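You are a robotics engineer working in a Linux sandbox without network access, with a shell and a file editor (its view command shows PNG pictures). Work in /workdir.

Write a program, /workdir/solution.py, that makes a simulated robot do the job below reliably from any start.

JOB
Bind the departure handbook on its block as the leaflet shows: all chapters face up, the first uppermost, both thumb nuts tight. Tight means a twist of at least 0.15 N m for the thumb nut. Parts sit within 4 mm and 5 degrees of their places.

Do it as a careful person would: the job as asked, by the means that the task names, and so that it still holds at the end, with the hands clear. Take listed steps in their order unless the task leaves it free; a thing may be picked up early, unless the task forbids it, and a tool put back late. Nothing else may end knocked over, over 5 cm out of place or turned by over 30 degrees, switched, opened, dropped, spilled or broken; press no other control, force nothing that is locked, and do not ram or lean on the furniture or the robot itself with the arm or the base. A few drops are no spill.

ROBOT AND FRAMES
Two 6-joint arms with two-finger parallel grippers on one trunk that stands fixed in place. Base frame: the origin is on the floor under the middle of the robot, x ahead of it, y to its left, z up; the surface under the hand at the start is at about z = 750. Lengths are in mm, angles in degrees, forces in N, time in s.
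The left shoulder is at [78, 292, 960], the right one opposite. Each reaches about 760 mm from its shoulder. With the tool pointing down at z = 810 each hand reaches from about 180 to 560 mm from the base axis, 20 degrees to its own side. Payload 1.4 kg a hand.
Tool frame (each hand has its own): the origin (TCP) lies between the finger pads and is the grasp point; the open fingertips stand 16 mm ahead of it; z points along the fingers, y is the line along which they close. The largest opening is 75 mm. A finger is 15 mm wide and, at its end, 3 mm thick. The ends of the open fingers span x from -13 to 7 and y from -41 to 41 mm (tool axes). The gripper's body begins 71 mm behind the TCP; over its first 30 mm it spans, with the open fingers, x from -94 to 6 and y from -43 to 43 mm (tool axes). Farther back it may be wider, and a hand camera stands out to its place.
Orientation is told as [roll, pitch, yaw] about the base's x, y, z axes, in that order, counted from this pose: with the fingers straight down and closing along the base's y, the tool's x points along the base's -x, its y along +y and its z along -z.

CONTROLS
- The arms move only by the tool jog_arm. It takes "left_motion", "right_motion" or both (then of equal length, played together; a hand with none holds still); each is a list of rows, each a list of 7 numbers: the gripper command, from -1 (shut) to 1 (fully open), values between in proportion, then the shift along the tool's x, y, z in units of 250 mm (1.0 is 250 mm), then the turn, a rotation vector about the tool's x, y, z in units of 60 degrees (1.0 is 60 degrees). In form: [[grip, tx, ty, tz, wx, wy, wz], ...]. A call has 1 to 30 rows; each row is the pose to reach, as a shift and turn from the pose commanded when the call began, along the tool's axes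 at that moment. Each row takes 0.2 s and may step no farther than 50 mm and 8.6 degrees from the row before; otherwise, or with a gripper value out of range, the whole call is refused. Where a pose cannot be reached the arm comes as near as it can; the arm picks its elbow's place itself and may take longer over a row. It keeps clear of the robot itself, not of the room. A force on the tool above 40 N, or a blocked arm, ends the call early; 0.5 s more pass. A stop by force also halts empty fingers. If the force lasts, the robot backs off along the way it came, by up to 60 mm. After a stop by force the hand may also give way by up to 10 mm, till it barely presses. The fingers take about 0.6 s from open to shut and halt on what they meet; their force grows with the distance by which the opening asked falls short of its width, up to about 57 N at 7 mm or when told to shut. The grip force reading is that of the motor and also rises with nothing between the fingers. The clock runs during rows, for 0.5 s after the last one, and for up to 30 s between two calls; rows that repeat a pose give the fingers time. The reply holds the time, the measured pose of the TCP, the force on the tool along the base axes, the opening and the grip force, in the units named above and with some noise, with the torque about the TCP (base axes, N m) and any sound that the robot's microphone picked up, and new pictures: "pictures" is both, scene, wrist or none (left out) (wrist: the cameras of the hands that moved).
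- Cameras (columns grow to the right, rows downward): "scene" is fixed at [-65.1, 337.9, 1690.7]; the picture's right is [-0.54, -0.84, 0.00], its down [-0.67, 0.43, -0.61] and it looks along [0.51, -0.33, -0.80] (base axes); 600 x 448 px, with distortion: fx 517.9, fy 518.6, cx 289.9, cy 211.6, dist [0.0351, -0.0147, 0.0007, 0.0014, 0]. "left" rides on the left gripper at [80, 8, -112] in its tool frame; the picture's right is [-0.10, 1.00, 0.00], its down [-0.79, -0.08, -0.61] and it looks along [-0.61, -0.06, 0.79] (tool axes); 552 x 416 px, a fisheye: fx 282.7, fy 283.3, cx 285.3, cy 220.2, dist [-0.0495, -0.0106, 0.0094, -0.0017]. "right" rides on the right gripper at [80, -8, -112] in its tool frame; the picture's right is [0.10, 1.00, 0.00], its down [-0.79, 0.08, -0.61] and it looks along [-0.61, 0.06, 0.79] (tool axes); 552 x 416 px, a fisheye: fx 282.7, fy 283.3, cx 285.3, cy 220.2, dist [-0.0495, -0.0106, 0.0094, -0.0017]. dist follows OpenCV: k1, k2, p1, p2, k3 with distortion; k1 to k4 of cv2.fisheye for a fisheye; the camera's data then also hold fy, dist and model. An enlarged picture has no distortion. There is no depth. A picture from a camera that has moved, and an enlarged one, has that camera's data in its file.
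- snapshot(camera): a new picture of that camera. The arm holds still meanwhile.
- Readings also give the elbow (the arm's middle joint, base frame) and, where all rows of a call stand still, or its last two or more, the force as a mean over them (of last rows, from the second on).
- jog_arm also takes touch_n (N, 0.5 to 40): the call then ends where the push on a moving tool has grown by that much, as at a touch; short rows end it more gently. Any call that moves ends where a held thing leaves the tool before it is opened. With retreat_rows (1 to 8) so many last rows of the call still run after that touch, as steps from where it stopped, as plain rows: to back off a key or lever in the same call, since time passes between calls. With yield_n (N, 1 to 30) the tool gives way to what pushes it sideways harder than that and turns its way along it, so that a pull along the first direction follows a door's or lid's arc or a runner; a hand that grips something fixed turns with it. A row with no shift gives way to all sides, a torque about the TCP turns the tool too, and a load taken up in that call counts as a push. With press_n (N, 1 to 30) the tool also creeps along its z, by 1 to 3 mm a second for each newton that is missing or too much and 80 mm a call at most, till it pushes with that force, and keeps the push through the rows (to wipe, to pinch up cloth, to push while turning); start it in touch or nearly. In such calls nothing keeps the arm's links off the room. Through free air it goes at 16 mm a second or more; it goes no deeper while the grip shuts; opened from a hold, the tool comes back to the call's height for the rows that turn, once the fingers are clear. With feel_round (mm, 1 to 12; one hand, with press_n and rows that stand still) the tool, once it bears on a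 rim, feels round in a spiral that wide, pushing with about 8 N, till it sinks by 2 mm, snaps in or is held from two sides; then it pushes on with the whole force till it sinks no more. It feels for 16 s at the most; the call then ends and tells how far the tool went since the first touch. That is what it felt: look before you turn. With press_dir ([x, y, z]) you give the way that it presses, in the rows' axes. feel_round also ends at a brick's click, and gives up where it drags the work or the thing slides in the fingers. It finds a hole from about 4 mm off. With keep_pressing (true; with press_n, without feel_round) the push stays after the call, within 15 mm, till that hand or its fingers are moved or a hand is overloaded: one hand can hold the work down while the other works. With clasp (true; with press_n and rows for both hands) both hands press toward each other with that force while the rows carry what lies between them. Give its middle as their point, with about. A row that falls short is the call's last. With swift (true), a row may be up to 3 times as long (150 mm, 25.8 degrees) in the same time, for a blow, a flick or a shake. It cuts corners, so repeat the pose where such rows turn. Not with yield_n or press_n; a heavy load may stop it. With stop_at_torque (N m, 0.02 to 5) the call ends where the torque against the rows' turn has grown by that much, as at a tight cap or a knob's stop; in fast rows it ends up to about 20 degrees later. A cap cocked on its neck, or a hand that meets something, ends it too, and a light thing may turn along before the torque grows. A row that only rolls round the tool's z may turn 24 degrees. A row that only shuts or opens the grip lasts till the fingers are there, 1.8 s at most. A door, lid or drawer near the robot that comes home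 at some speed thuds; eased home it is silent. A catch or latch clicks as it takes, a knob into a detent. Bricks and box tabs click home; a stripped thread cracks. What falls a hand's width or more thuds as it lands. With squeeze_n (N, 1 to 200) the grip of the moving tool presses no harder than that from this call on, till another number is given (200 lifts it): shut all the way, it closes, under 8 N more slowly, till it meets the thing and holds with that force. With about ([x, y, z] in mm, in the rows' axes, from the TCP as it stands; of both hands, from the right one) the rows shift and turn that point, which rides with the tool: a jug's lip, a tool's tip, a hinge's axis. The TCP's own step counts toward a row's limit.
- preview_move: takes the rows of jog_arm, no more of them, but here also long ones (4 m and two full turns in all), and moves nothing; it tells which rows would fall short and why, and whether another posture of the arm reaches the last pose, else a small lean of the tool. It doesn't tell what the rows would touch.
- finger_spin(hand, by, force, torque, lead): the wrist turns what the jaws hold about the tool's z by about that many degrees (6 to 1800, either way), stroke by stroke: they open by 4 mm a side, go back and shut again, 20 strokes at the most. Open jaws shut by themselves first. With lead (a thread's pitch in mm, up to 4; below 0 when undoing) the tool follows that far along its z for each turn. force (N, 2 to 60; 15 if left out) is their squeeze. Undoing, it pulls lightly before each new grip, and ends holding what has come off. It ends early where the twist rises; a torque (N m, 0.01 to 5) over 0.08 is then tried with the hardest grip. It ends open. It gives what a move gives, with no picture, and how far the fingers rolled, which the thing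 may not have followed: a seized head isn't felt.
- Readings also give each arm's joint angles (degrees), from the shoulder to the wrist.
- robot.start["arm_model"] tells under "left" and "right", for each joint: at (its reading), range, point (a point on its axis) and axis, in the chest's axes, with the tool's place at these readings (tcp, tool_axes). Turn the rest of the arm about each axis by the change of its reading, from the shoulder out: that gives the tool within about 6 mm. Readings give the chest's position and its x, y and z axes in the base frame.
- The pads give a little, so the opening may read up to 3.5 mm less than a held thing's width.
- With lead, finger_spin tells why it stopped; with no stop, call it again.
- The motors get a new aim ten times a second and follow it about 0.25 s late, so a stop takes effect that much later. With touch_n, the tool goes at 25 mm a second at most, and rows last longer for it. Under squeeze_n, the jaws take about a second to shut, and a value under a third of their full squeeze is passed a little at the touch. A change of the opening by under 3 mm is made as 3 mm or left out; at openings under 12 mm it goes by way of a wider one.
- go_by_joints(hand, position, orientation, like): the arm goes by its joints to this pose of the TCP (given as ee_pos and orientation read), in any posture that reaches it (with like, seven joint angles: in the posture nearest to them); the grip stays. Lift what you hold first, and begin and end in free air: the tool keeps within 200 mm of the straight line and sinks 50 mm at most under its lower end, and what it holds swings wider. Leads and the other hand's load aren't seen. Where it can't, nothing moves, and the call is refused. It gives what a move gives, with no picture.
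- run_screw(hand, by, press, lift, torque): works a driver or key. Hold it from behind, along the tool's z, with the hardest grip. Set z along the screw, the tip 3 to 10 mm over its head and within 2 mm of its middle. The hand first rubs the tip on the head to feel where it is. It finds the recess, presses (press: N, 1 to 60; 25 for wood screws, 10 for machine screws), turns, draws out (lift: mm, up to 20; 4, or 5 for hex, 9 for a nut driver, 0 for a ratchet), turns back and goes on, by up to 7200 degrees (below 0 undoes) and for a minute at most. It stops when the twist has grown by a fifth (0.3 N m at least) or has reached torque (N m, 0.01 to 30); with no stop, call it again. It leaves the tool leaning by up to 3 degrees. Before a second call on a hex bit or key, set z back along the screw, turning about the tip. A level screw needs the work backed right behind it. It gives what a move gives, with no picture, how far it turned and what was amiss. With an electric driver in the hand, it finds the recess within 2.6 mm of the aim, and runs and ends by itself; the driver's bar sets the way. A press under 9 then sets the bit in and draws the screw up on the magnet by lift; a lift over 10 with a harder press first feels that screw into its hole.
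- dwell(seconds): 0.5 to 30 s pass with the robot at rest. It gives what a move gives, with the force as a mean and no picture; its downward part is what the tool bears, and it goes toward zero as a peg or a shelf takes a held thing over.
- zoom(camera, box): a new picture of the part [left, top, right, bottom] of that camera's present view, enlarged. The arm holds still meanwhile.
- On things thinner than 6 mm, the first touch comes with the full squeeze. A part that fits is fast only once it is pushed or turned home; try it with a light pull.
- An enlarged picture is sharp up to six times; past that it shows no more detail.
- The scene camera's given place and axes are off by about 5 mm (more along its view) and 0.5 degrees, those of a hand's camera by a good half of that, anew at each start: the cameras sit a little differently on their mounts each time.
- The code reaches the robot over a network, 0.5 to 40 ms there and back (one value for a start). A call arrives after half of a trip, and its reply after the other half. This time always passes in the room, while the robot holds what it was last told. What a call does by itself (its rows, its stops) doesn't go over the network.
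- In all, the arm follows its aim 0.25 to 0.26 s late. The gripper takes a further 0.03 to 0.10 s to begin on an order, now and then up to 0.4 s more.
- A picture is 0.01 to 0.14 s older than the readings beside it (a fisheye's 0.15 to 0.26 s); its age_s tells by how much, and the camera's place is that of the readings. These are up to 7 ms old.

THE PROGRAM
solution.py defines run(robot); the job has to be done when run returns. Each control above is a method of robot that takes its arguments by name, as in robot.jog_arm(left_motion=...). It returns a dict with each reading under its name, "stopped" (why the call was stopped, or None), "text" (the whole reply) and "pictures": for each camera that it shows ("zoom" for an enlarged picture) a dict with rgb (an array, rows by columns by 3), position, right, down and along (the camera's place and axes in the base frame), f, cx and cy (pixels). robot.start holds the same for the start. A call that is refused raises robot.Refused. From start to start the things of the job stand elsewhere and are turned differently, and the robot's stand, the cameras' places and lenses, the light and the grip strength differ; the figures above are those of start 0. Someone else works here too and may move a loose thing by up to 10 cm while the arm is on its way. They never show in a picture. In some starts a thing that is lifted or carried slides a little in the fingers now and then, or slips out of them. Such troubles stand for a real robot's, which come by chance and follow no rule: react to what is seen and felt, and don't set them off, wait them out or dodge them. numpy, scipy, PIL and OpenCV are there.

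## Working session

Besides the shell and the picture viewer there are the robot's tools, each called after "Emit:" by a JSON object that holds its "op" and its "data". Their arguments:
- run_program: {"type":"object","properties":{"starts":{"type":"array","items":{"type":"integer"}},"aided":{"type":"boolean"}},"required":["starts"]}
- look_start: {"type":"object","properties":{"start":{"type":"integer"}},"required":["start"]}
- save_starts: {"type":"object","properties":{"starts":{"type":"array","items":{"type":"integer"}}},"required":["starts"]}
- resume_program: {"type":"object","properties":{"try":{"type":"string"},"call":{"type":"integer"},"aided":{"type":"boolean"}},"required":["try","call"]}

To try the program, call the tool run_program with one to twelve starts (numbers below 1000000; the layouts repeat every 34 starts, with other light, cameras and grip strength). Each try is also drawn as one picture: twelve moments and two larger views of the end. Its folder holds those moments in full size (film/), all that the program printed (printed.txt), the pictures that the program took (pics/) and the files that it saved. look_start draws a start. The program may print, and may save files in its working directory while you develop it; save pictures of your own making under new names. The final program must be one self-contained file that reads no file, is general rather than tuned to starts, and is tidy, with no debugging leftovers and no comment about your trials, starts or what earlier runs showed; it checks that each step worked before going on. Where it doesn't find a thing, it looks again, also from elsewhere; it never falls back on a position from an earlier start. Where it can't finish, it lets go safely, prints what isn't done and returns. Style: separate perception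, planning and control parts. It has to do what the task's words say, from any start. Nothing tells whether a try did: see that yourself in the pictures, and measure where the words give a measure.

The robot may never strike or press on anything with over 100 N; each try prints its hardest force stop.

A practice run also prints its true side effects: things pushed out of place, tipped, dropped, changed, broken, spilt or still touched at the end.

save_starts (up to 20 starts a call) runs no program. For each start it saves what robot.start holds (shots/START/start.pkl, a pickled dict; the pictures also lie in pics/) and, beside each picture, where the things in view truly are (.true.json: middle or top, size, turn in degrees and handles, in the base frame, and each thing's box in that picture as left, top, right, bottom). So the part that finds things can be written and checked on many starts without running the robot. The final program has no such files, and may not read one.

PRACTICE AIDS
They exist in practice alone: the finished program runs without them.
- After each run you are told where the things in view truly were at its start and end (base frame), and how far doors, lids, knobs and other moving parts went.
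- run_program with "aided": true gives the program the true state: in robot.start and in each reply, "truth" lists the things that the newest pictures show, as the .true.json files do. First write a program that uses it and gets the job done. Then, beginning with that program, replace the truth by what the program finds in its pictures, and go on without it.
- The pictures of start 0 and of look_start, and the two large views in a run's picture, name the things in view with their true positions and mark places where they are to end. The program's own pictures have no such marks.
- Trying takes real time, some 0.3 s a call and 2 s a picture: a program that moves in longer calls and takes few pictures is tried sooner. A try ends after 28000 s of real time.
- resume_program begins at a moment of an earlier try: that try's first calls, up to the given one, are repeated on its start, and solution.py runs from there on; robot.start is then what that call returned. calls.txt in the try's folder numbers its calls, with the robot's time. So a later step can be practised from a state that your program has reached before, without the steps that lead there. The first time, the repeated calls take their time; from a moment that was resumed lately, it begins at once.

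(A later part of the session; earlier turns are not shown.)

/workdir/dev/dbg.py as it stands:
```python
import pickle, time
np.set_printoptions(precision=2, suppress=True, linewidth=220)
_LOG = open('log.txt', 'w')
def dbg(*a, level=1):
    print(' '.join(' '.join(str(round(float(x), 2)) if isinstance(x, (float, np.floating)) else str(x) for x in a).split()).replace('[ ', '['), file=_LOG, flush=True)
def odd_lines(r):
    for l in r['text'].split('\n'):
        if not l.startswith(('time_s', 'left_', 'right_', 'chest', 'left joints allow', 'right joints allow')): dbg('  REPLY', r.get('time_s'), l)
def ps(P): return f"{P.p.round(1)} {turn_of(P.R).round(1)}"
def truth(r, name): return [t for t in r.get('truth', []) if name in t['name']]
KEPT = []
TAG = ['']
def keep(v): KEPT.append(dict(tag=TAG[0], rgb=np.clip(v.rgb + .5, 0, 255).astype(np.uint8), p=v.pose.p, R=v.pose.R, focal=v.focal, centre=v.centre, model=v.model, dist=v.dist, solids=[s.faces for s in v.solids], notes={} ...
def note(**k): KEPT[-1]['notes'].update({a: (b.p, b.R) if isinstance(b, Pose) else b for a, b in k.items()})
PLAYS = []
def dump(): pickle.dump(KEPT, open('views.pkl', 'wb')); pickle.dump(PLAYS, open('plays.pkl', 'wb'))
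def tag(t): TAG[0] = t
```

Emit:
{"op": "run_program", "data": {"starts": [16,33,11]}}

```text
start 16: the program ran to its end; ended at 116 s after 66 calls; force stops 0; side effects: none; picture: runs/024_start16/film.png
truly, at the start (base frame, mm): daily life chapter middle [487.0, -287.0, 835.0], turned 134.0 degrees; enrolment chapter middle [482.0, -167.0, 835.0], turned 123.0 degrees; insurance chapter middle [490.0, -347.0, 835.0], turned 109.0 degrees; bank chapter middle [485.0, -227.0, 835.0], turned 93.0 degrees; housing chapter middle [480.0, -137.0, 835.0], turned 76.0 degrees; flight chapter middle [489.0, -317.0, 835.0], turned 62.0 degrees; visa chapter middle [483.0, -197.0, 835.0], turned 51.0 degrees; front cover middle [486.0, -257.0, 830.0], turned 93.0 degrees; clamping strip middle [455.0, 336.0, 772.0], turned -108.0 degrees; thumb nut middle [370.0, 419.0, 763.0], turned 48.0 degrees; thumb nut middle [438.0, 430.0, 763.0], turned 24.0 degrees; back cover middle [458.0, 169.0, 835.0], turned -90.0 degrees; binding block middle [458.0, 170.0, 782.0], turned -90.0 degrees; chapter sorter middle [485.0, -243.0, 778.0], turned -87.0 degrees; fastener board middle [463.0, 359.0, 760.0], turned -108.0 degrees
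truly, at the end (base frame, mm): daily life chapter middle [487.0, -287.0, 835.0], turned 134.0 degrees; enrolment chapter middle [482.0, -167.0, 835.0], turned 123.0 degrees; insurance chapter middle [490.0, -347.0, 835.0], turned 109.0 degrees; bank chapter middle [485.0, -227.0, 835.0], turned 93.0 degrees; housing chapter middle [480.0, -137.0, 835.0], turned 76.0 degrees; flight chapter middle [489.0, -317.0, 835.0], turned 62.0 degrees; visa chapter middle [483.0, -197.0, 835.0], turned 51.0 degrees; front cover middle [486.0, -257.0, 830.0], turned 93.0 degrees; clamping strip middle [455.0, 336.0, 772.0], turned -108.0 degrees; thumb nut middle [471.0, 172.0, 821.0], turned 69.0 degrees; thumb nut middle [401.0, 175.0, 821.0], turned 60.0 degrees; back cover middle [458.0, 169.0, 835.0], turned -90.0 degrees; binding block middle [458.0, 170.0, 782.0], turned -90.0 degrees; fastener board middle [463.0, 360.0, 760.0], turned -108.0 degrees; leaflet middle [785.0, 209.0, 883.0], turned -84.0 degrees; chapter sorter middle [485.0, -243.0, 778.0], turned -87.0 degrees

start 33: the program crashed; ended at 43 s after 23 calls; force stops 0; side effects: none; picture: runs/024_start33/film.png
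truly, at the start (base frame, mm): daily life chapter middle [529.0, -338.0, 835.0], turned 142.0 degrees; enrolment chapter middle [509.0, -220.0, 835.0], turned 131.0 degrees; insurance chapter middle [540.0, -397.0, 835.0], turned 116.0 degrees; bank chapter middle [519.0, -279.0, 835.0], turned 100.0 degrees; housing chapter middle [504.0, -190.0, 835.0], turned 83.0 degrees; flight chapter middle [535.0, -368.0, 835.0], turned 69.0 degrees; visa chapter middle [514.0, -249.0, 835.0], turned 58.0 degrees; front cover middle [524.0, -308.0, 830.0], turned 100.0 degrees; clamping strip middle [549.0, 292.0, 772.0], turned -101.0 degrees; thumb nut middle [549.0, 332.0, 765.0], turned 7.0 degrees; thumb nut middle [623.0, 367.0, 762.0], turned -78.0 degrees; fastener board middle [554.0, 317.0, 760.0], turned -101.0 degrees; chapter sorter middle [522.0, -294.0, 778.0], turned -80.0 degrees; back cover middle [508.0, 119.0, 835.0], turned -90.0 degrees
truly, at the end (base frame, mm): daily life chapter middle [529.0, -338.0, 835.0], turned 142.0 degrees; enrolment chapter middle [509.0, -220.0, 835.0], turned 131.0 degrees; insurance chapter middle [540.0, -397.0, 835.0], turned 116.0 degrees; bank chapter middle [519.0, -279.0, 835.0], turned 100.0 degrees; housing chapter middle [504.0, -190.0, 835.0], turned 83.0 degrees; flight chapter middle [535.0, -368.0, 835.0], turned 69.0 degrees; visa chapter middle [514.0, -249.0, 835.0], turned 58.0 degrees; front cover middle [524.0, -308.0, 830.0], turned 100.0 degrees; clamping strip middle [549.0, 292.0, 772.0], turned -101.0 degrees; thumb nut middle [549.0, 332.0, 765.0], turned 8.0 degrees; thumb nut middle [498.0, 350.0, 765.0], turned -88.0 degrees; fastener board middle [554.0, 317.0, 760.0], turned -101.0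 degrees; back cover middle [508.0, 119.0, 835.0], turned -90.0 degrees; binding block middle [508.0, 120.0, 782.0], turned -90.0 degrees; leaflet middle [842.0, 131.0, 883.0], turned -99.0 degrees; chapter sorter middle [522.0, -294.0, 778.0], turned -80.0 degrees
Traceback (most recent call last):
  File "solution.py", line 1582, in run
    try: go(robot)
         ~~^^^^^^^
  File "solution.py", line 1590, in go
    C.fetch_nut()
    ~~~~~~~~~~~^^
  File "solution.py", line 1333, in fetch_nut
    if self.take_nut(nut):
       ~~~~~~~~~~~~~^^^^^
  File "solution.py", line 1287, in take_nut
    self.travel(tool.shifted(30 * Z))
    ~~~~~~~~~~~^^^^^^^^^^^^^^^^^^^^^^
  File "solution.py", line 1135, in travel
    self.arm.move(*plan_travel(self.arm, goal), **gently)
    ~~~~~~~~~~~~~^^^^^^^^^^^^^^^^^^^^^^^^^^^^^^^^^^^^^^^^
  File "solution.py", line 1050, in move
    self.follow(path[1:], **options)
    ~~~~~~~~~~~^^^^^^^^^^^^^^^^^^^^^
  File "solution.py", line 1011, in follow
    why = self.play(aims + aims[-1:] * 2, **options)
  File "solution.py", line 991, in play
    reply = self.robot.jog_arm(**{self.hand + "_motion": rows}, **options)
Refused: row 5 steps farther than a row can; nothing moved

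start 11: the program ran to its end; ended at 31 s after 19 calls; force stops 0; side effects: none; picture: runs/024_start11/film.png
truly, at the start (base frame, mm): daily life chapter middle [474.0, -395.0, 835.0], turned 136.0 degrees; enrolment chapter middle [465.0, -276.0, 835.0], turned 125.0 degrees; insurance chapter middle [479.0, -455.0, 835.0], turned 111.0 degrees; bank chapter middle [469.0, -336.0, 835.0], turned 95.0 degrees; housing chapter middle [462.0, -246.0, 835.0], turned 78.0 degrees; flight chapter middle [477.0, -425.0, 835.0], turned 64.0 degrees; visa chapter middle [467.0, -306.0, 835.0], turned 53.0 degrees; front cover middle [472.0, -365.0, 830.0], turned 95.0 degrees; clamping strip middle [460.0, 238.0, 772.0], turned -86.0 degrees; thumb nut middle [438.0, 323.0, 762.0], turned -109.0 degrees; thumb nut middle [508.0, 201.0, 762.0], turned -28.0 degrees; fastener board middle [458.0, 263.0, 760.0], turned -86.0 degrees; back cover middle [458.0, 69.0, 835.0], turned -90.0 degrees; binding block middle [458.0, 70.0, 782.0], turned -90.0 degrees; chapter sorter middle [471.0, -351.0, 778.0], turned -85.0 degrees
truly, at the end (base frame, mm): daily life chapter middle [474.0, -395.0, 835.0], turned 136.0 degrees; enrolment chapter middle [465.0, -276.0, 835.0], turned 125.0 degrees; insurance chapter middle [479.0, -455.0, 835.0], turned 111.0 degrees; bank chapter middle [469.0, -336.0, 835.0], turned 95.0 degrees; housing chapter middle [462.0, -246.0, 835.0], turned 78.0 degrees; flight chapter middle [477.0, -425.0, 835.0], turned 64.0 degrees; visa chapter middle [467.0, -306.0, 835.0], turned 53.0 degrees; front cover middle [472.0, -365.0, 830.0], turned 95.0 degrees; clamping strip middle [460.0, 238.0, 772.0], turned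 -86.0 degrees; thumb nut middle [438.0, 323.0, 762.0], turned -109.0 degrees; thumb nut middle [508.0, 201.0, 762.0], turned -28.0 degrees; fastener board middle [458.0, 263.0, 760.0], turned -86.0 degrees; back cover middle [458.0, 69.0, 835.0], turned -90.0 degrees; binding block middle [458.0, 70.0, 782.0], turned -90.0 degrees; chapter sorter middle [471.0, -351.0, 778.0], turned -85.0 degrees; shirt basket middle [828.0, 500.0, 780.0], turned -90.0 degrees
the thumb nut is not seen well
the thumb nut is not seen well
```

```bash
cd /workdir; for d in runs/024_*; do echo $d; grep -v -e trim -e spots $d/log.txt; done
```

```text
runs/024_start11
calibrate left [1. 1.01 0.96] [2. 2.7 2.7] [-0.1 0.1 0.1] 0.96
book [463.3 71.5 809.1] [-0. -0. 1.] 0.79 [-1.58 -3.62 0. ]
board [459.4 267.3 757.3] [0.2 0.1 5.2] 0.88
nut [438.2 326.7 762.6] [-12.2 -34.5 -123.9] 0.92
nut [437.6 319.5 763.5] [35.1 0.9 0.3] 0.29 yaw 94.83 lean 0.0
TROUBLE the thumb nut is not seen well
board [459.3 265.1 757.3] [0.2 0. 5. ] 0.87
nut [438.4 324.7 762.9] [4.1 -45.7 -173.2] 0.9
nut [437.7 319.7 761.6] [9.3 -53.3 -169.7] 0.32 yaw 94.52 lean 0.0
TROUBLE the thumb nut is not seen well
runs/024_start16
calibrate left [0.92 1. 1.04] [6.1 1.4 -9.6] [-0.1 -0.1 0.1] 0.98
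book [460.5 168.8 811.4] [-0. 0. 0.1] 0.98 [-0.74 1.44 0. ]
board [463.3 362.1 757.3] [0.2 0.8 -17.1] 0.88
nut [438.2 432.9 763.8] [-6.3 41.2 122.5] 0.72
nut [436.5 432.8 764.6] [16.5 55. 167. ] 0.47 yaw 67.81 lean 0.0
shut 23.7 [-0.7 0.7 -1.7] [-0. -0.4 0.3]
held [-1. 1.6 10.5] [-8.7 32.4 0. ] 0.43
nut [468.1 380.3 766.3] [1.9 -0.7 -0. ] 0.91 yaw 48.04 lean 0.0
shut 23.3 [1.4 1.4 2.7] [-0.2 0.3 -0.2]
held [-2.3 0.4 7.7] [-1.1 -4.1 -0. ] 0.62
board [462.4 362.6 757.4] [0.1 0.6 -17.1] 0.89
nut [370.5 422.7 762.7] [19.3 56.6 114.1] 0.43
board [463.5 361.9 757.8] [0.1 0.2 -17.2] 0.93
board [463.9 362.3 756.7] [0.3 1.3 -17.4] 0.87
nut [370.1 423.2 762.9] [31.8 -44.9 -111.1] 0.88
nut [368.2 424.5 766.4] [30.6 -46. -111.4] 0.83 yaw -26.72 lean 0.0
shut 23.3 [-2.3 -1.2 -1.1] [0.1 -0.4 0.5]
held [0.8 0.1 11.6] [-1.4 -46.4 0.1] 0.83
nut [450.1 392.7 765.7] [2.1 -0.6 0. ] 0.86 yaw 50.15 lean 0.0
shut 23.7 [-0.1 -0.9 -1. ] [0.4 -0. -0. ]
held [0.4 0. 10.2] [-1.5 -1.3 -0. ] 0.58
runs/024_start33
calibrate left [0.92 0.99 1.02] [-2.5 -0.6 3.9] [0.1 0.1 -0.1] 0.97
book [500.5 109.9 811.9] [-0. 0. -3.6] 0.98 [-0.76 1.78 0. ]
board [557.8 317.4 757.8] [0.5 1. -14.4] 0.86
nut [627.7 364.3 762.2] [-7.8 32.9 123.2] 0.73
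nut [629.9 378.2 761.9] [9.2 49.2 171. ] 0.57 yaw 61.69 lean 13.5
shut 23.7 [-2.8 -6.5 -3.3] [1.4 -1.1 -0.2]
held [-1. 1.3 10.8] [-3.7 43.3 -4.6] 0.54
```

```bash
cd /workdir && ls && ls src dev runs && wc -l src/*.py && cat build.sh && cat src/00_geometry.py
```

```text
__pycache__
build.sh
dev
out
pics
runs
shots
solution.py
src
start0
dev:
base.py
cam.py
dbg.py
e1.py
e10.py
e11.py
e12.py
e2.py
e3.py
e4.py
e5.py
e6.py
e7.py
e8.py
e9.py
kin.py
layouts.py
lib.py
mont.py
plot.py
reach.py
resume.py
show.py
t1.py
t2.py
t3.py
t4.py
t5.py
t6.py
t7.py
t8.py
tile.py

runs:
003_start10
003_start28
004_start10
005_start4
005_start5
006_start5
007_start4
007_start5
008_start11
008_start15
008_start2
008_start21
008_start30
008_start32
009_start4
010_start15
010_start2
010_start21
010_start4
011_start15
011_start2
012_start15
012_start2
013_start3
013_start5
014_start3
015_start3
016_start3
017_start3
018_start3
019_start3
020_start3
021_start3
022_start3
023_start3
024_start11
024_start16
024_start33

src:
00_geometry.py
10_vision.py
12_things.py
14_fasteners.py
20_planning.py
22_planning.py
30_control.py
38_clamp.py
40_job.py
  133 src/00_geometry.py
  249 src/10_vision.py
  226 src/12_things.py
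   85 src/14_fasteners.py
   76 src/20_planning.py
  103 src/22_planning.py
  240 src/30_control.py
  289 src/38_clamp.py
  161 src/40_job.py
 1562 total
#!/bin/bash
# build.sh final | build.sh [extra dev files]
cd /workdir
if [ "$1" = final ]; then cat src/*.py | grep -v '#DBG$' > solution.py
else cat src/*.py dev/dbg.py "$@" > solution.py; fi
python3 -m py_compile solution.py && wc -l solution.py
"""Binds the departure handbook: chapters, front cover, clamping strip and two thumb nuts.

Lengths are in mm and angles in degrees. The arms' readings are several degrees off, so each
hand measures its work with a camera and moves by the difference that it sees.
"""
import collections
import itertools

import cv2
import numpy as np
from scipy.spatial import ConvexHull
from scipy.spatial.transform import Rotation

# ======================================================================================
# Geometry
# ======================================================================================

X, Y, Z = np.eye(3)


def unit(v):
    v = np.asarray(v, float)
    return v / (np.linalg.norm(v, axis=-1, keepdims=True) + 1e-12)


def turn(*vector):
    """The rotation matrix of a rotation vector."""
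    return cv2.Rodrigues(np.radians(np.array(vector, float)))[0]


def turn_of(matrix):
    """The rotation vector of a rotation matrix."""
    return np.degrees(Rotation.from_matrix(matrix).as_rotvec())


def angle_between(a, b):
    return float(np.degrees(np.arccos(np.clip(unit(a) @ unit(b), -1, 1))))


def turn_onto(a, b):
    """The shortest rotation that takes direction a to direction b."""
    return turn(*(unit(np.cross(a, b)) * angle_between(a, b)))


class Pose:
    """A frame: its origin p and its axes, the columns of R."""

    def __init__(self, p=(0, 0, 0), R=None):
        self.p = np.array(p, float)
        self.R = np.eye(3) if R is None else np.array(R, float)

    def __matmul__(self, other):
        if isinstance(other, Pose):
            return Pose(self.p + self.R @ other.p, self.R @ other.R)
        return np.asarray(other, float) @ self.R.T + self.p

    @property
    def inv(self):
        return Pose(-self.R.T @ self.p, self.R.T)

    @property
    def yaw(self):
        return float(np.degrees(np.arctan2(self.R[1, 0], self.R[0, 0])))

    def shifted(self, shift):
        return Pose(self.p + shift, self.R)

    def way_to(self, other):
        """The shift and the rotation vector that lead to another pose."""
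        return other.p - self.p, turn_of(other.R @ self.R.T)

    def toward(self, other, share):
        shift, rotation = self.way_to(other)
        return Pose(self.p + share * shift, turn(*(share * rotation)) @ self.R)


TOOL_DOWN = np.diag([-1.0, 1.0, -1.0])


def tool_pose(reply, hand):
    angles = Rotation.from_euler("xyz", reply[hand + "_orientation"], degrees=True)
    return Pose(reply[hand + "_ee_pos"], angles.as_matrix() @ TOOL_DOWN)


class Chain:
    """Forward and inverse kinematics of one arm."""

    JOINTS = [0, 1, 3, 4, 5, 6]
    WEIGHT = np.array([1, 1, 1, 3, 3, 3.0])

    def __init__(self, start, hand):
        model = start["arm_model"][hand]
        chest = Pose(start["chest position"], np.array(start["chest axes"]).T)
        self.home = np.array(model["at"])[self.JOINTS]
        self.low, self.high = np.array(model["range"])[self.JOINTS].T
        self.points = chest @ np.array(model["point"])[self.JOINTS]
        self.axes = unit(np.array(model["axis"])[self.JOINTS] @ chest.R.T)
        axes = Rotation.from_matrix(chest.R @ np.array(model["tool_axes"]).T).as_matrix()
        self.tool = Pose(chest @ model["tcp"], axes)

    def links(self, q):
        """The tool's pose, and a point on each joint's axis with that axis."""
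        frame, points, axes = Pose(), [], []
        for point, axis, angle in zip(self.points, self.axes, q - self.home):
            points.append(frame @ point)
            axes.append(frame.R @ axis)
            R = turn(*(axis * angle))
            frame = frame @ Pose(point - R @ point, R)
        return frame @ self.tool, np.array(points), np.array(axes)

    def pose(self, q):
        return self.links(q)[0]

    def solve(self, pose, near):
        """The joint angles for a tool pose, and by how much they miss it."""
        q = np.array(near, float)
        for _ in range(40):
            tool, points, axes = self.links(q)
            error = np.concatenate(tool.way_to(pose)) * self.WEIGHT
            if np.abs(error).max() < 2e-3:
                break
            J = np.hstack([np.radians(np.cross(axes, tool.p - points)), axes]).T
            J = J * self.WEIGHT[:, None]
            step = np.linalg.solve(J.T @ J + 0.02 * np.eye(6), J.T @ error)
            step *= min(1.0, 15 / (np.abs(step).max() + 1e-9))
            q = np.clip(q + step, self.low, self.high)
        return q, float(np.linalg.norm(error))

    def room(self, q):
        """How far the joints are from their ends; a stretched elbow counts as an end."""
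        return float(min((q - self.low).min(), (self.high - q).min(), (q[2] - 14) / 3))
```

```bash
cd /workdir && cat src/10_vision.py
```

```text
# ======================================================================================
# Perception: pictures, colours, and models fitted to edges
# ======================================================================================

# Hue, its tolerance, and the least and most saturation, in log-opponent colour.
HUES = {
    "red": (31, 13, 0.45, 9), "pink": (19, 18, 0.13, 0.62), "orange": (62, 13, 0.5, 9),
    "yellow": (84, 11, 0.45, 9), "green": (158, 24, 0.2, 9), "teal": (208, 18, 0.2, 9),
    "navy": (255, 17, 0.2, 9), "purple": (294, 22, 0.22, 9), "wood": (72, 18, 0.2, 0.68),
    "brass": (68, 36, 0.42, 9), "grey": (0, 999, -1, 0.15),
}


def likeness(rgb, colour):
    """How well white-balanced pixels match a named colour, from 0 to 1."""
    r, g, b = np.moveaxis(np.log(rgb + 6.0), -1, 0)
    u, v = (r - g) / 2 ** 0.5, (r + g - 2 * b) / 6 ** 0.5
    saturation = np.hypot(u, v)
    if colour == "black":
        return np.clip((4.45 - (r + g + b) / 3) / 0.3, 0, 1) * np.clip(3 - saturation / 0.13, 0, 1)
    hue, tolerance, least, most = HUES[colour]
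    off = (np.degrees(np.arctan2(v, u)) - hue + 180) % 360 - 180
    return (np.clip(2 - 1.5 * np.abs(off) / tolerance, 0, 1)
            * np.clip(0.5 + (saturation - least) / 0.14, 0, 1)
            * np.clip(0.5 + (most - saturation) / 0.14, 0, 1))


class Solid:
    """A convex body that may hide things from a camera."""

    def __init__(self, corners):
        self.faces = np.unique(ConvexHull(corners).equations.round(5), axis=0)

    def hides(self, eye, points):
        start = self.faces[:, :3] @ eye + self.faces[:, 3]
        rate = (points - eye) @ self.faces[:, :3].T + 1e-9
        cross = -start / rate
        enter = np.where(rate < 0, cross, 0).max(1)
        leave = np.where(rate > 0, cross, 1).min(1)
        return np.maximum(enter, 0) < np.minimum(leave, 1) - 1e-4


def box_corners(low, high):
    return np.array(list(itertools.product(*zip(low, high))), float)


def hand_parts(width):
    """The corners of the gripper's fingers and body, a little enlarged (tool axes)."""
    finger = np.array([[8, -1, 19], [-14, -1, 19], [8, 5, 19], [-14, 5, 19], [8, -1, -75],
                       [8, 31, -55], [8, 31, -75], [-94, -1, -60], [-94, 25, -60]])
    fingers = [(finger + Y * width / 2) * [1, side, 1] for side in (-1, 1)]
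    return fingers + [box_corners([-94, -56, -140], [8, 56, -62])]


class View:
    """A picture with its camera's pose and lens, and what stands in its way."""

    def __init__(self, picture, correction=Pose(), balance=(1, 1, 1), solids=()):
        rgb = np.asarray(picture["rgb"], np.float32) * np.float32(balance)
        self.rgb = cv2.GaussianBlur(rgb, (0, 0), 0.7)
        axes = Rotation.from_matrix(np.c_[picture["right"], picture["down"], picture["along"]])
        self.pose = correction @ Pose(picture["position"], axes.as_matrix())
        self.focal = np.array([picture["f"], picture.get("fy", picture["f"])])
        self.model, self.dist = picture.get("model"), picture.get("dist")
        self.centre = np.array([picture["cx"], picture["cy"]]) - (0.5 if self.model else 0.0)
        self.solids = list(solids)

    def project(self, points):
        local = self.pose.inv @ np.reshape(points, (-1, 3))
        if self.model == "fisheye":
            radius = np.hypot(local[:, 0], local[:, 1]) + 1e-9
            angle = np.arctan2(radius, local[:, 2])
            bent = angle * np.polyval(np.r_[self.dist[::-1], 1], np.minimum(angle, 1.5) ** 2)
            flat = local[:, :2] * (bent / radius)[:, None]
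        else:
            flat = local[:, :2] / np.maximum(local[:, 2:], 1e-3)
            if self.model:
                square = np.minimum((flat ** 2).sum(1, keepdims=True), 1)
                flat = flat * (1 + self.dist[0] * square + self.dist[1] * square ** 2)
        return flat * self.focal + self.centre

    def sees(self, points, solids=()):
        points = np.reshape(points, (-1, 3))
        pixels = self.project(points)
        seen = ((pixels > 3) & (pixels < np.array(self.rgb.shape[1::-1]) - 4)).all(1)
        if self.model == "fisheye":
            seen &= np.linalg.norm((pixels - self.centre) / self.focal, axis=1) < 0.98
        for solid in self.solids + list(solids):
            seen[seen] = ~solid.hides(self.pose.p, points[seen])
        return seen

    def at(self, pixels):
        """The colours at an array of pixel positions."""
        grid = np.clip(pixels, -9, 9999).astype(np.float32).reshape(len(pixels), -1, 2)
        rgb = cv2.remap(self.rgb, grid, None, cv2.INTER_LINEAR, borderMode=cv2.BORDER_REPLICATE)
        return rgb.reshape(*pixels.shape[:-1], 3)

    def share(self, points, colour):
        """How much of the visible ones of these points has the colour."""
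        points = points[self.sees(points)]
        return float(likeness(self.at(self.project(points)), colour).mean()) if len(points) else 0.0


def grid_points(low, high, z, step):
    xs, ys = (np.arange(a, b + 1e-6, step) for a, b in zip(low, high))
    return np.stack(np.meshgrid(xs, ys, [z], indexing="ij"), -1)[:, :, 0]


def patch(low, high, step=4.0, z=0.0):
    return grid_points(low, high, z, step).reshape(-1, 3)


def search_plane(view, pattern, frame, extent, yaws, step=3.0, count=1):
    """Finds where a pattern of (points, colour, weight) lies best in a frame's xy plane.

    Returns (pose, score) for the best places; a perfect and wholly visible match scores 1.
    """
    reach = int(max(np.linalg.norm(points, axis=1).max() for points, _, _ in pattern) / step) + 2
    half = (np.ceil(np.divide(extent, step)) + reach) * step
    grid = frame @ grid_points(-half, half, 0, step)
    seen = view.sees(grid).reshape(grid.shape[:2])
    rgb = view.at(view.project(grid).reshape(*seen.shape, 2))
    maps = {colour: cv2.GaussianBlur(np.float32((2 * likeness(rgb, colour) - 1) * seen), (0, 0), 0.6)
            for _, colour, _ in pattern}
    scores = np.zeros((len(yaws), *seen.shape), np.float32)
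    for score, yaw in zip(scores, yaws):
        kernels = {colour: np.zeros((2 * reach + 1,) * 2, np.float32) for colour in maps}
        for points, colour, weight in pattern:
            cells = np.round(points @ turn(0, 0, yaw).T / step).astype(int)[:, :2] + reach
            np.add.at(kernels[colour], tuple(cells.T), weight / len(points))
        for colour, kernel in kernels.items():
            score += cv2.filter2D(maps[colour], -1, kernel, borderType=cv2.BORDER_CONSTANT)
    scores = scores[:, reach:-reach, reach:-reach] / sum(abs(weight) for _, _, weight in pattern)
    grid, places = grid[reach:-reach, reach:-reach], []
    for _ in range(count):
        k, i, j = np.unravel_index(scores.argmax(), scores.shape)
        places.append((Pose(grid[i, j], frame.R @ turn(0, 0, yaws[k])), float(scores[k, i, j])))
        scores[:, np.linalg.norm(grid - grid[i, j], axis=2) < 22] = -1
    return places


def best_of(findings):
    """The best one of several (pose, score)."""
    return max(findings, key=lambda finding: finding[1])


class Edges:
    """Points on a model's edges, each with its edge's direction and the coloured side."""

    def __init__(self):
        self.rows = np.zeros((0, 3, 3))
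        self.colours = np.zeros(0, "U12")
        self.solids = []

    def add(self, points, along, inward, colour):
        self.rows = np.vstack([self.rows, np.stack(np.broadcast_arrays(points, along, inward), 1)])
        self.colours = np.r_[self.colours, [colour] * len(points)]

    def keep(self, chosen):
        self.rows, self.colours = self.rows[chosen], self.colours[chosen]

    def line(self, a, b, inward, colour, step=5.0):
        a, b = np.array(a, float), np.array(b, float)
        count = max(2, int(np.linalg.norm(b - a) / step))
        shares = (np.arange(count)[:, None] + 0.75) / (count + 0.5)
        self.add(a + shares * (b - a), unit(b - a), unit(inward), colour)

    def arc(self, centre, radius, angles, side, colour):
        """A level arc; side is 1 where the colour lies outside it and -1 where inside."""
        angles = np.radians(angles)
        outward = np.c_[np.cos(angles), np.sin(angles), 0 * angles]
        self.add(centre + radius * outward, np.cross(Z, outward), side * outward, colour)

    def outline(self, low, high, eye, colour, step=5.0):
        """The silhouette of a box as seen from the eye."""
        bounds = np.array([low, high], float)
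        facing = np.array([eye < bounds[0], eye > bounds[1]])
        for k, (i, j) in enumerate([(1, 2), (2, 0), (0, 1)]):
            for m, n in itertools.product((0, 1), repeat=2):
                if facing[m, i] != facing[n, j]:
                    ends, inward = bounds.copy(), np.zeros(3)
                    ends[:, i], ends[:, j] = bounds[m, i], bounds[n, j]
                    inward[i], inward[j] = 1 - 2 * m, 1 - 2 * n
                    self.line(*ends, inward, colour, step)


def match_edges(view, edges, pose, reach):
    """Looks across each visible edge, up to reach pixels, for the end of its colour.

    Returns the model's points, the pixels found, the outward normals and the matches' strengths.
    """
    seen = view.sees(pose @ edges.rows[:, 0])
    for solid in edges.solids:
        seen[seen] = ~solid.hides(pose.inv @ view.pose.p, edges.rows[seen, 0])
    if not seen.any():
        return np.zeros((0, 3)), np.zeros((0, 2)), np.zeros((0, 2)), np.zeros(0)
    (points, along, inward), colours = edges.rows[seen].transpose(1, 0, 2), edges.colours[seen]
    pixels = view.project(pose @ points)
    normals = unit(view.project(pose @ (points + 0.1 * along)) - pixels)[:, ::-1] * [1, -1]
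    inside = view.project(pose @ (points + 0.1 * inward)) - pixels
    normals *= np.where((normals * inside).sum(1, keepdims=True) > 0, -1, 1)
    offsets = np.arange(-reach - 3, reach + 3.1, 0.5)
    rgb = view.at(pixels[:, None] + offsets[None, :, None] * normals[:, None])
    like = np.zeros(rgb.shape[:2])
    for colour in set(colours) - {"any"}:
        like[colours == colour] = likeness(rgb[colours == colour], colour)
    shifted = [np.s_[:, 6 + k:len(offsets) - 6 + k] for k in range(-6, 7)]
    ending = (np.mean([like[s] for s in shifted[1:5]], 0)
              * (1 - 0.8 * np.mean([like[s] for s in shifted[9:]], 0)))
    ending[colours == "any"] = 0.6
    change = np.linalg.norm(rgb[shifted[8]] - rgb[shifted[4]], axis=2)
    peak = (change >= np.roll(change, 1, 1)) & (change >= np.roll(change, -1, 1))
    peak[:, [0, -1]] = False
    strength = peak * ending * change / (change + 8)
    best = np.clip((strength * (1 - 0.3 * (offsets[6:-6] / reach) ** 2)).argmax(1), 1, None)
    rows = np.arange(len(best))
    a, b, c = (change[rows, best + k] for k in (-1, 0, 1))
    found = offsets[6 + best] + 0.25 * np.clip((c - a) / (2 * b - a - c + 1e-6), -1, 1)
    return points, pixels + found[:, None] * normals, normals, strength[rows, best]


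def fit_edges(view, model, guess, reaches, spread=(15, 15, 15, 5, 5, 5)):
    """Moves a model from a guessed pose onto its edges in the picture.

    model(eye) gives the edges in the model's frame, and spread how far the guess may be off along
    and about the model's axes. Returns the pose and the share of the edges that bear it out.
    """
    spread, state = np.array(spread, float), np.zeros(6)

    def posed(x):
        return guess @ Pose(x[:3] * spread[:3], turn(*(x[3:] * spread[3:])))

    for reach in reaches:
        pose = posed(state)
        points, found, normals, strength = match_edges(view, model(pose.inv @ view.pose.p), pose, reach)
        if (strength > 0.15).sum() < 8:
            return guess, 0.0

        def misses(x):
            return ((view.project(posed(x) @ points) - found) * normals).sum(1)

        for scale in np.array([1, 0.7, 0.5, 0.35, 0.25]) * max(reach, 3) * 0.8:
            miss = misses(state)
            J = np.array([(misses(state + 0.01 * e) - miss) / 0.01 for e in np.eye(6)]).T
            weight = (strength > 0.15) * strength / scale ** 2 / (1 + (miss / scale) ** 2) ** 2
            state -= np.linalg.solve(J.T * weight @ J + np.eye(6), J.T @ (weight * miss) + state)
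    return posed(state), float(((np.abs(misses(state)) < 1.5) & (strength > 0.15)).mean())
```

```bash
cd /workdir && cat src/12_things.py src/14_fasteners.py
```

```text
# ======================================================================================
# Perception: the things of the job
# ======================================================================================

TABLE = 750.0

# The sheets in the leaflet's order, from the bottom up: thickness, place of the tab along the
# fore-edge, and slot in the sorter. A sheet's frame lies in its middle: x runs up the page,
# y to the spine and z out of its face.
Sheet = collections.namedtuple("Sheet", "name colour thickness tab slot")
SHEETS = [
    Sheet("daily life chapter", "pink", 4.0, -87, 5),
    Sheet("enrolment chapter", "purple", 4.0, -58, 1),
    Sheet("insurance chapter", "teal", 4.0, -29, 7),
    Sheet("bank chapter", "green", 4.0, 0, 3),
    Sheet("housing chapter", "yellow", 4.0, 29, 0),
    Sheet("flight chapter", "orange", 4.0, 58, 6),
    Sheet("visa chapter", "red", 4.0, 87, 2),
    Sheet("front cover", "navy", 3.0, None, 4),
]
STACK = sum(sheet.thickness for sheet in SHEETS)
HALF_LENGTH, HALF_WIDTH = 105.0, 74.0
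HOLES = np.array([[-40.0, 62.0, 0.0], [40.0, 62.0, 0.0]])
HOLE_RADIUS = 3.5
PAGE_CORNER = (29.0, 51.0)    # where the white page meets the coloured header and spine band

# The book's frame lies in the middle of the back cover's upper face, with a sheet's axes.
BOOK_LEVEL = 813.0
POST_HEIGHT, POST_RADIUS = 46.0, 2.5
TIPS = HOLES + POST_HEIGHT * Z

# The sorter's frame lies in the middle of the standing sheets' upper edges, with x along them.
SORTER_LEVEL = 904.0


def slot_pose(sheet):
    """Where a sheet stands, in the sorter's frame."""
    return Pose([0, 105 - 30 * sheet.slot, -HALF_WIDTH], turn(-90, 0, 0))


def sheet_boxes(sheet):
    half = np.array([HALF_LENGTH, HALF_WIDTH, sheet.thickness / 2])
    boxes = [np.array([-half, half])]
    if sheet.tab is not None:
        boxes.append(np.array([[sheet.tab - 13, -85, -1.5], [sheet.tab + 13, -HALF_WIDTH, 1.5]]))
    return boxes


def sorter_model(sheets, others=()):
    """The outlines of standing sheets; the others only hide them."""
    def boxes(group):
        return [(np.sort(slot_pose(sheet) @ box, axis=0), sheet.colour)
                for sheet in group for box in sheet_boxes(sheet)]

    solids = [Solid(box_corners(low + 0.3, high - 0.3)) for (low, high), _ in boxes([*sheets, *others])]
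    solids.append(Solid(box_corners([-82, -125, -160], [82, 125, -97])))
    solids.append(Solid(box_corners([-115, -125, -160], [115, 125, -146])))

    def model(eye):
        edges = Edges()
        edges.solids = solids
        for (low, high), colour in boxes(sheets):
            edges.outline(low, high, eye, colour)
        return edges

    return model


def find_sorter(view, sheets, near, extent=(260, 300)):
    pattern = []
    for sheet in sheets:
        edge = patch((-100, 0), (100, 0)) + Y * slot_pose(sheet).p[1]
        beside = np.vstack([edge + 9 * Y, edge - 9 * Y, edge[:8] - 38 * X, edge[-8:] + 38 * X])
        pattern += [(edge, sheet.colour, 1.0), (beside, sheet.colour, -0.7)]
    places = search_plane(view, pattern, Pose([*near[:2], SORTER_LEVEL]), extent, range(-36, 37, 3), count=3)
    model = sorter_model(sheets)
    return best_of(fit_edges(view, model, guess, (24, 16, 10, 6, 3), (20, 15, 12, 3, 3, 4))
                   for guess, _ in places)


def cover_model(eye):
    """The back cover with the dark gap around it."""
    edges, corner = Edges(), np.array([HALF_LENGTH + 0.7, HALF_WIDTH + 0.7, 0.01])
    edges.outline(-corner, corner, eye, "navy")
    return edges


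def find_book(view, near, extent=(260, 300)):
    """The bare back cover on its block."""
    guess, _ = search_plane(view, face_pattern(SHEETS[-1]), Pose([*near[:2], BOOK_LEVEL]), extent,
                            range(-30, 31, 5))[0]
    return fit_edges(view, cover_model, guess, (24, 14, 8, 4, 3), (15, 15, 12, 3, 3, 4))


def face_pattern(sheet):
    around = patch((-119, -88), (119, 88), 3)
    x, y = around[:, 0], around[:, 1]
    inside = (np.abs(x) < HALF_LENGTH) & (np.abs(y) < HALF_WIDTH)
    if sheet.tab is None:
        return [(around[inside], sheet.colour, 1.0), (around[~inside], sheet.colour, -0.7)]
    header, band = x > PAGE_CORNER[0], y > PAGE_CORNER[1]
    parts = [(inside & header, 1.0), (inside & band, 0.7), (inside & ~header & ~band, -0.7),
             (~inside, -1.0)]
    return [(around[part], sheet.colour, weight) for part, weight in parts]


def face_model(sheet):
    """The edges of a sheet that lies face up: outline, page and holes."""
    half, colour = sheet.thickness / 2, sheet.colour

    def model(eye):
        edges = Edges()
        edges.outline(*sheet_boxes(sheet)[0], eye, colour, 4.0)
        if sheet.tab is not None:
            edges.keep((edges.rows[:, 0, :2] > np.add(PAGE_CORNER, 1.5)).any(1))
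            corner = (*PAGE_CORNER, half)
            edges.line(corner, (-HALF_LENGTH, PAGE_CORNER[1], half), Y, colour)
            edges.line(corner, (PAGE_CORNER[0], -HALF_WIDTH, half), X, colour)
        for hole in HOLES:
            near = np.degrees(np.arctan2(*(eye - hole)[1::-1]))
            edges.arc(hole + half * Z, HOLE_RADIUS, near + np.arange(-80, 81, 20), 1, colour)
        return edges

    return model


def find_face(view, sheet, guess, extent=(30, 30), levels=(-18, -9, 0, 9, 18)):
    """A sheet that lies or is held face up, near a guessed pose."""
    model, spread = face_model(sheet), (10, 10, 10, 4, 4, 3)
    found = fit_edges(view, model, guess, (12, 7, 4, 3), spread)
    if found[1] > 0.8:
        return found
    pattern = face_pattern(sheet)
    guess, _ = best_of(search_plane(view, pattern, guess.shifted(level * Z), extent, range(-12, 13, 3))[0]
                       for level in levels)
    return best_of([found, fit_edges(view, model, guess, (18, 12, 7, 4, 3), spread)])


def find_tip(view, frame, tip, extent=4.0):
    """Where the tip of a post is that is expected near a point of a level frame."""
    shifts = patch((-extent, -extent), (extent, extent), 0.15)
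    away = unit((tip - frame.inv @ view.pose.p) * (1, 1, 0))
    normals = np.array([turn(0, 0, a) @ away for a in [*range(-90, 91, 10)] + [-90, 90] * 7])
    axis = tip - np.outer(np.r_[[1] * 19, np.repeat(np.arange(2.0, 9), 2)], Z)
    inside, outside = (view.at(view.project(frame @ (shifts[:, None] + axis + radius * normals))
                               .reshape(len(shifts), -1, 2))
                       for radius in (POST_RADIUS - 0.3, POST_RADIUS + 0.4))
    change = np.linalg.norm(inside - outside, axis=2)
    grey = likeness(inside, "grey") - 0.5 * likeness(outside, "grey")
    score = (change / (change + 25) + 0.5 * grey).mean(1)
    return tip + shifts[score.argmax()], score.max()


def find_posts(view, book):
    """The book's pose, shifted and turned so that it bears out the two tips seen close up."""
    tips, scores = zip(*(find_tip(view, book, tip) for tip in TIPS))
    span = tips[1] - tips[0]
    seen = Pose(np.mean(tips, 0), turn_onto(X, span)) @ Pose(-TIPS.mean(0))
    return book @ seen, min(scores) * (abs(np.linalg.norm(span) - 80) < 1.3)


# The outline of a finger as its camera sees it, from its inner face (tool axes).
FINGER = np.array([[-41.7, 1.7, -25], [-7.1, 0, 14.3], [5.9, 0, 14.3], [5.9, 2.7, 14.3],
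                   [5.8, 7.5, -12.3], [5.6, 19.2, -40]])


def find_fingers(view, tool, width):
    edges = Edges()
    for side in (-1, 1):
        corners = (FINGER + Y * width / 2) * [1, side, 1]
        for a, b, inward in zip(corners, corners[1:], [side * Y, side * Y, -Z, -side * Y, -side * Y]):
            edges.line(a, b, inward, "black", 2.0 if inward[1] else 0.8)
    return fit_edges(view, lambda eye: edges, tool, (16, 10, 6, 4), (3, 3, 3, 0.3, 0.3, 0.3))


def white_balance(view):
    """The gains that make the table's top grey."""
    points = patch((220, -500), (620, 560), 10, TABLE)
    rgb = view.at(view.project(points[view.sees(points)]))
    plain = rgb[(np.ptp(rgb, axis=1) < 0.3 * rgb.max(1)) & (rgb.mean(1) > 80)]
    return plain.mean() / np.median(plain, axis=0) if len(plain) > 50 else np.ones(3)


class Camera:
    """A hand's camera, with its colour cast and its true place on the gripper."""

    def __init__(self, robot, arm):
        self.robot, self.arm = robot, arm
        self.mount, self.balance = Pose(), np.ones(3)
        self.picture = robot.start["pictures"][arm.hand]
        self.place = arm.pose.inv @ self._view(self.picture).pose
        self.last = self._view(self.picture)

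    def _view(self, picture, solids=()):
        correction = self.arm.pose @ self.mount @ self.arm.reading.inv
        return View(picture, correction, self.balance, [*self.arm.solids(), *solids])

    def look(self, solids=()):
        self.picture = self.robot.snapshot(camera=self.arm.hand)["pictures"][self.arm.hand]
        self.last = self._view(self.picture, solids)
        keep(self.last) #DBG
        return self.last

    def close_up(self, points, margin=12):
        """An enlarged picture around points of the last view."""
        pixels = self.last.project(points)
        size = np.array(self.last.rgb.shape[1::-1])
        low = np.clip(pixels.min(0) - margin, 0, size - 2 * margin)
        high = np.clip(pixels.max(0) + margin, 2 * margin, size)
        reply = self.robot.zoom(camera=self.arm.hand, box=[int(v) for v in (*low, *high)])
        keep(self._view(reply["pictures"]["zoom"])) #DBG
        return self._view(reply["pictures"]["zoom"])

    def calibrate(self):
        """Takes the colour cast from the table and the mount's error from the open fingers."""
        self.balance = self.balance * white_balance(self.look())
        view = self._view(self.picture)
        view.solids = []
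        seen, support = find_fingers(view, self.arm.pose, self.arm.width)
        if support > 0.6:
            self.mount = seen.inv @ self.arm.pose @ self.mount
        dbg("calibrate", self.arm.hand, self.balance, ps(self.mount), support) #DBG
        self.last = self._view(self.picture)
        return self.last


def front_model(eye):
    """The front cover's outline and the band printed across it."""
    edges, face = Edges(), SHEETS[-1].thickness / 2
    edges.outline(*sheet_boxes(SHEETS[-1])[0], eye, "navy", 4.0)
    for x, side, colour in ((-57.6, 1, "yellow"), (-45.6, -1, "yellow"), (-34.9, -1, "red")):
        edges.line((x, -72, face), (x, 50, face), side * X, colour)
    edges.line((-57, 51.5, face), (-46, 51.5, face), -Y, "yellow", 2.0)
    edges.line((-45, 51.5, face), (-35, 51.5, face), -Y, "red", 2.0)
    return edges


def find_front(view, guess):
    """The front cover, which lies level near a guessed pose."""
    spread = (8, 8, 6, 1.2, 1.2, 2)
    found = fit_edges(view, front_model, guess, (16, 9, 5, 3), spread)
    if found[1] > 0.75:
        return found
    guess, _ = search_plane(view, face_pattern(SHEETS[-1]), guess, (120, 120), range(-30, 31, 4))[0]
    return best_of([found, fit_edges(view, front_model, guess, (24, 16, 9, 5, 3), spread)])


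# The board's frame lies in the middle of its top, the strip's in its middle; x runs along them.
BOARD_HALF, BOARD_LEVEL = np.array([100.0, 55.0]), 758.0
STRIP_HALF = np.array([95.0, 9.0, 2.0])
STRIP_ON_RAILS = Pose([0, -25, 14])
STRIP_SEAT = Pose([0, 62, STACK + STRIP_HALF[2]])
NUT_RADIUS, NUT_HEIGHT = 12.0, 14.0


def board_model(eye):
    edges = Edges()
    edges.outline((*-BOARD_HALF, TABLE - BOARD_LEVEL), (*BOARD_HALF, 0), eye, "wood")
    return edges


def find_board(view, near, extent=(220, 220)):
    around = patch(-BOARD_HALF - 15, BOARD_HALF + 15, 3)
    inside = (np.abs(around[:, :2]) < BOARD_HALF).all(1)
    pattern = [(around[inside], "wood", 1.0), (around[~inside], "wood", -0.8)]
    guess, _ = search_plane(view, pattern, Pose([*near[:2], BOARD_LEVEL]), extent, range(-85, 91, 5), 4)[0]
    return fit_edges(view, board_model, guess, (16, 10, 6, 3), (10, 10, 6, 0.7, 0.7, 4))


def strip_model(eye):
    edges = Edges()
    for side in (-1, 1):
        edges.line(STRIP_HALF * (-1, side, 1), STRIP_HALF * (1, side, 1), -side * Y, "grey", 4.0)
    for hole in HOLES * X:
        near = np.degrees(np.arctan2(*(eye - hole)[1::-1]))
        edges.arc(hole + STRIP_HALF * Z, HOLE_RADIUS, near + np.arange(-60, 61, 15), 1, "grey")
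    return edges


def nut_model(eye):
    """A nut's silhouette and the near rim of its top; its frame lies in its middle."""
    edges, top = Edges(), np.sign(eye[2]) * NUT_HEIGHT / 2 * Z
    near = np.degrees(np.arctan2(eye[1], eye[0]))
    flank = np.degrees(np.arccos(min(1, NUT_RADIUS / np.hypot(eye[0], eye[1] + 1e-6))))
    angles = np.arange(-176.25, 180, 7.5)
    facing = near + angles[np.abs(angles) < flank - 20]
    edges.arc(top, NUT_RADIUS, near + angles[np.abs(angles) >= flank], -1, "brass")
    edges.arc(-top, NUT_RADIUS, facing, -1, "brass")
    edges.arc(top, NUT_RADIUS, facing, -1, "any")
    return edges


def spot_nuts(view, frame, extent):
    """Round brass spots in a frame's plane."""
    around = patch((-22, -22), (22, 22), 2)
    radius = np.linalg.norm(around, axis=1)
    pattern = [(around[radius < NUT_RADIUS], "brass", 1.0),
               (around[(radius > NUT_RADIUS + 3) & (radius < 22)], "brass", -1.0)]
    spots = search_plane(view, pattern, frame, extent, [0], 2, 4)
    dbg("spots", [(spot.p.round(), round(score, 2)) for spot, score in spots]) #DBG
    return [spot for spot, score in spots if score > 0.35]


def find_nut(view, guess, spread):
    """A nut seen close up, which stands level or leans any way."""
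    tilts = [np.eye(3)] + [turn(0, 0, a) @ turn(35, 0, 0) for a in range(0, 360, 60)]
    fits = [fit_edges(view, nut_model, Pose(guess.p, tilt), (24, 16, 8, 5), (spread,) * 3 + (15, 15, 1))
            for tilt in tilts]
    return best_of(fits)
```

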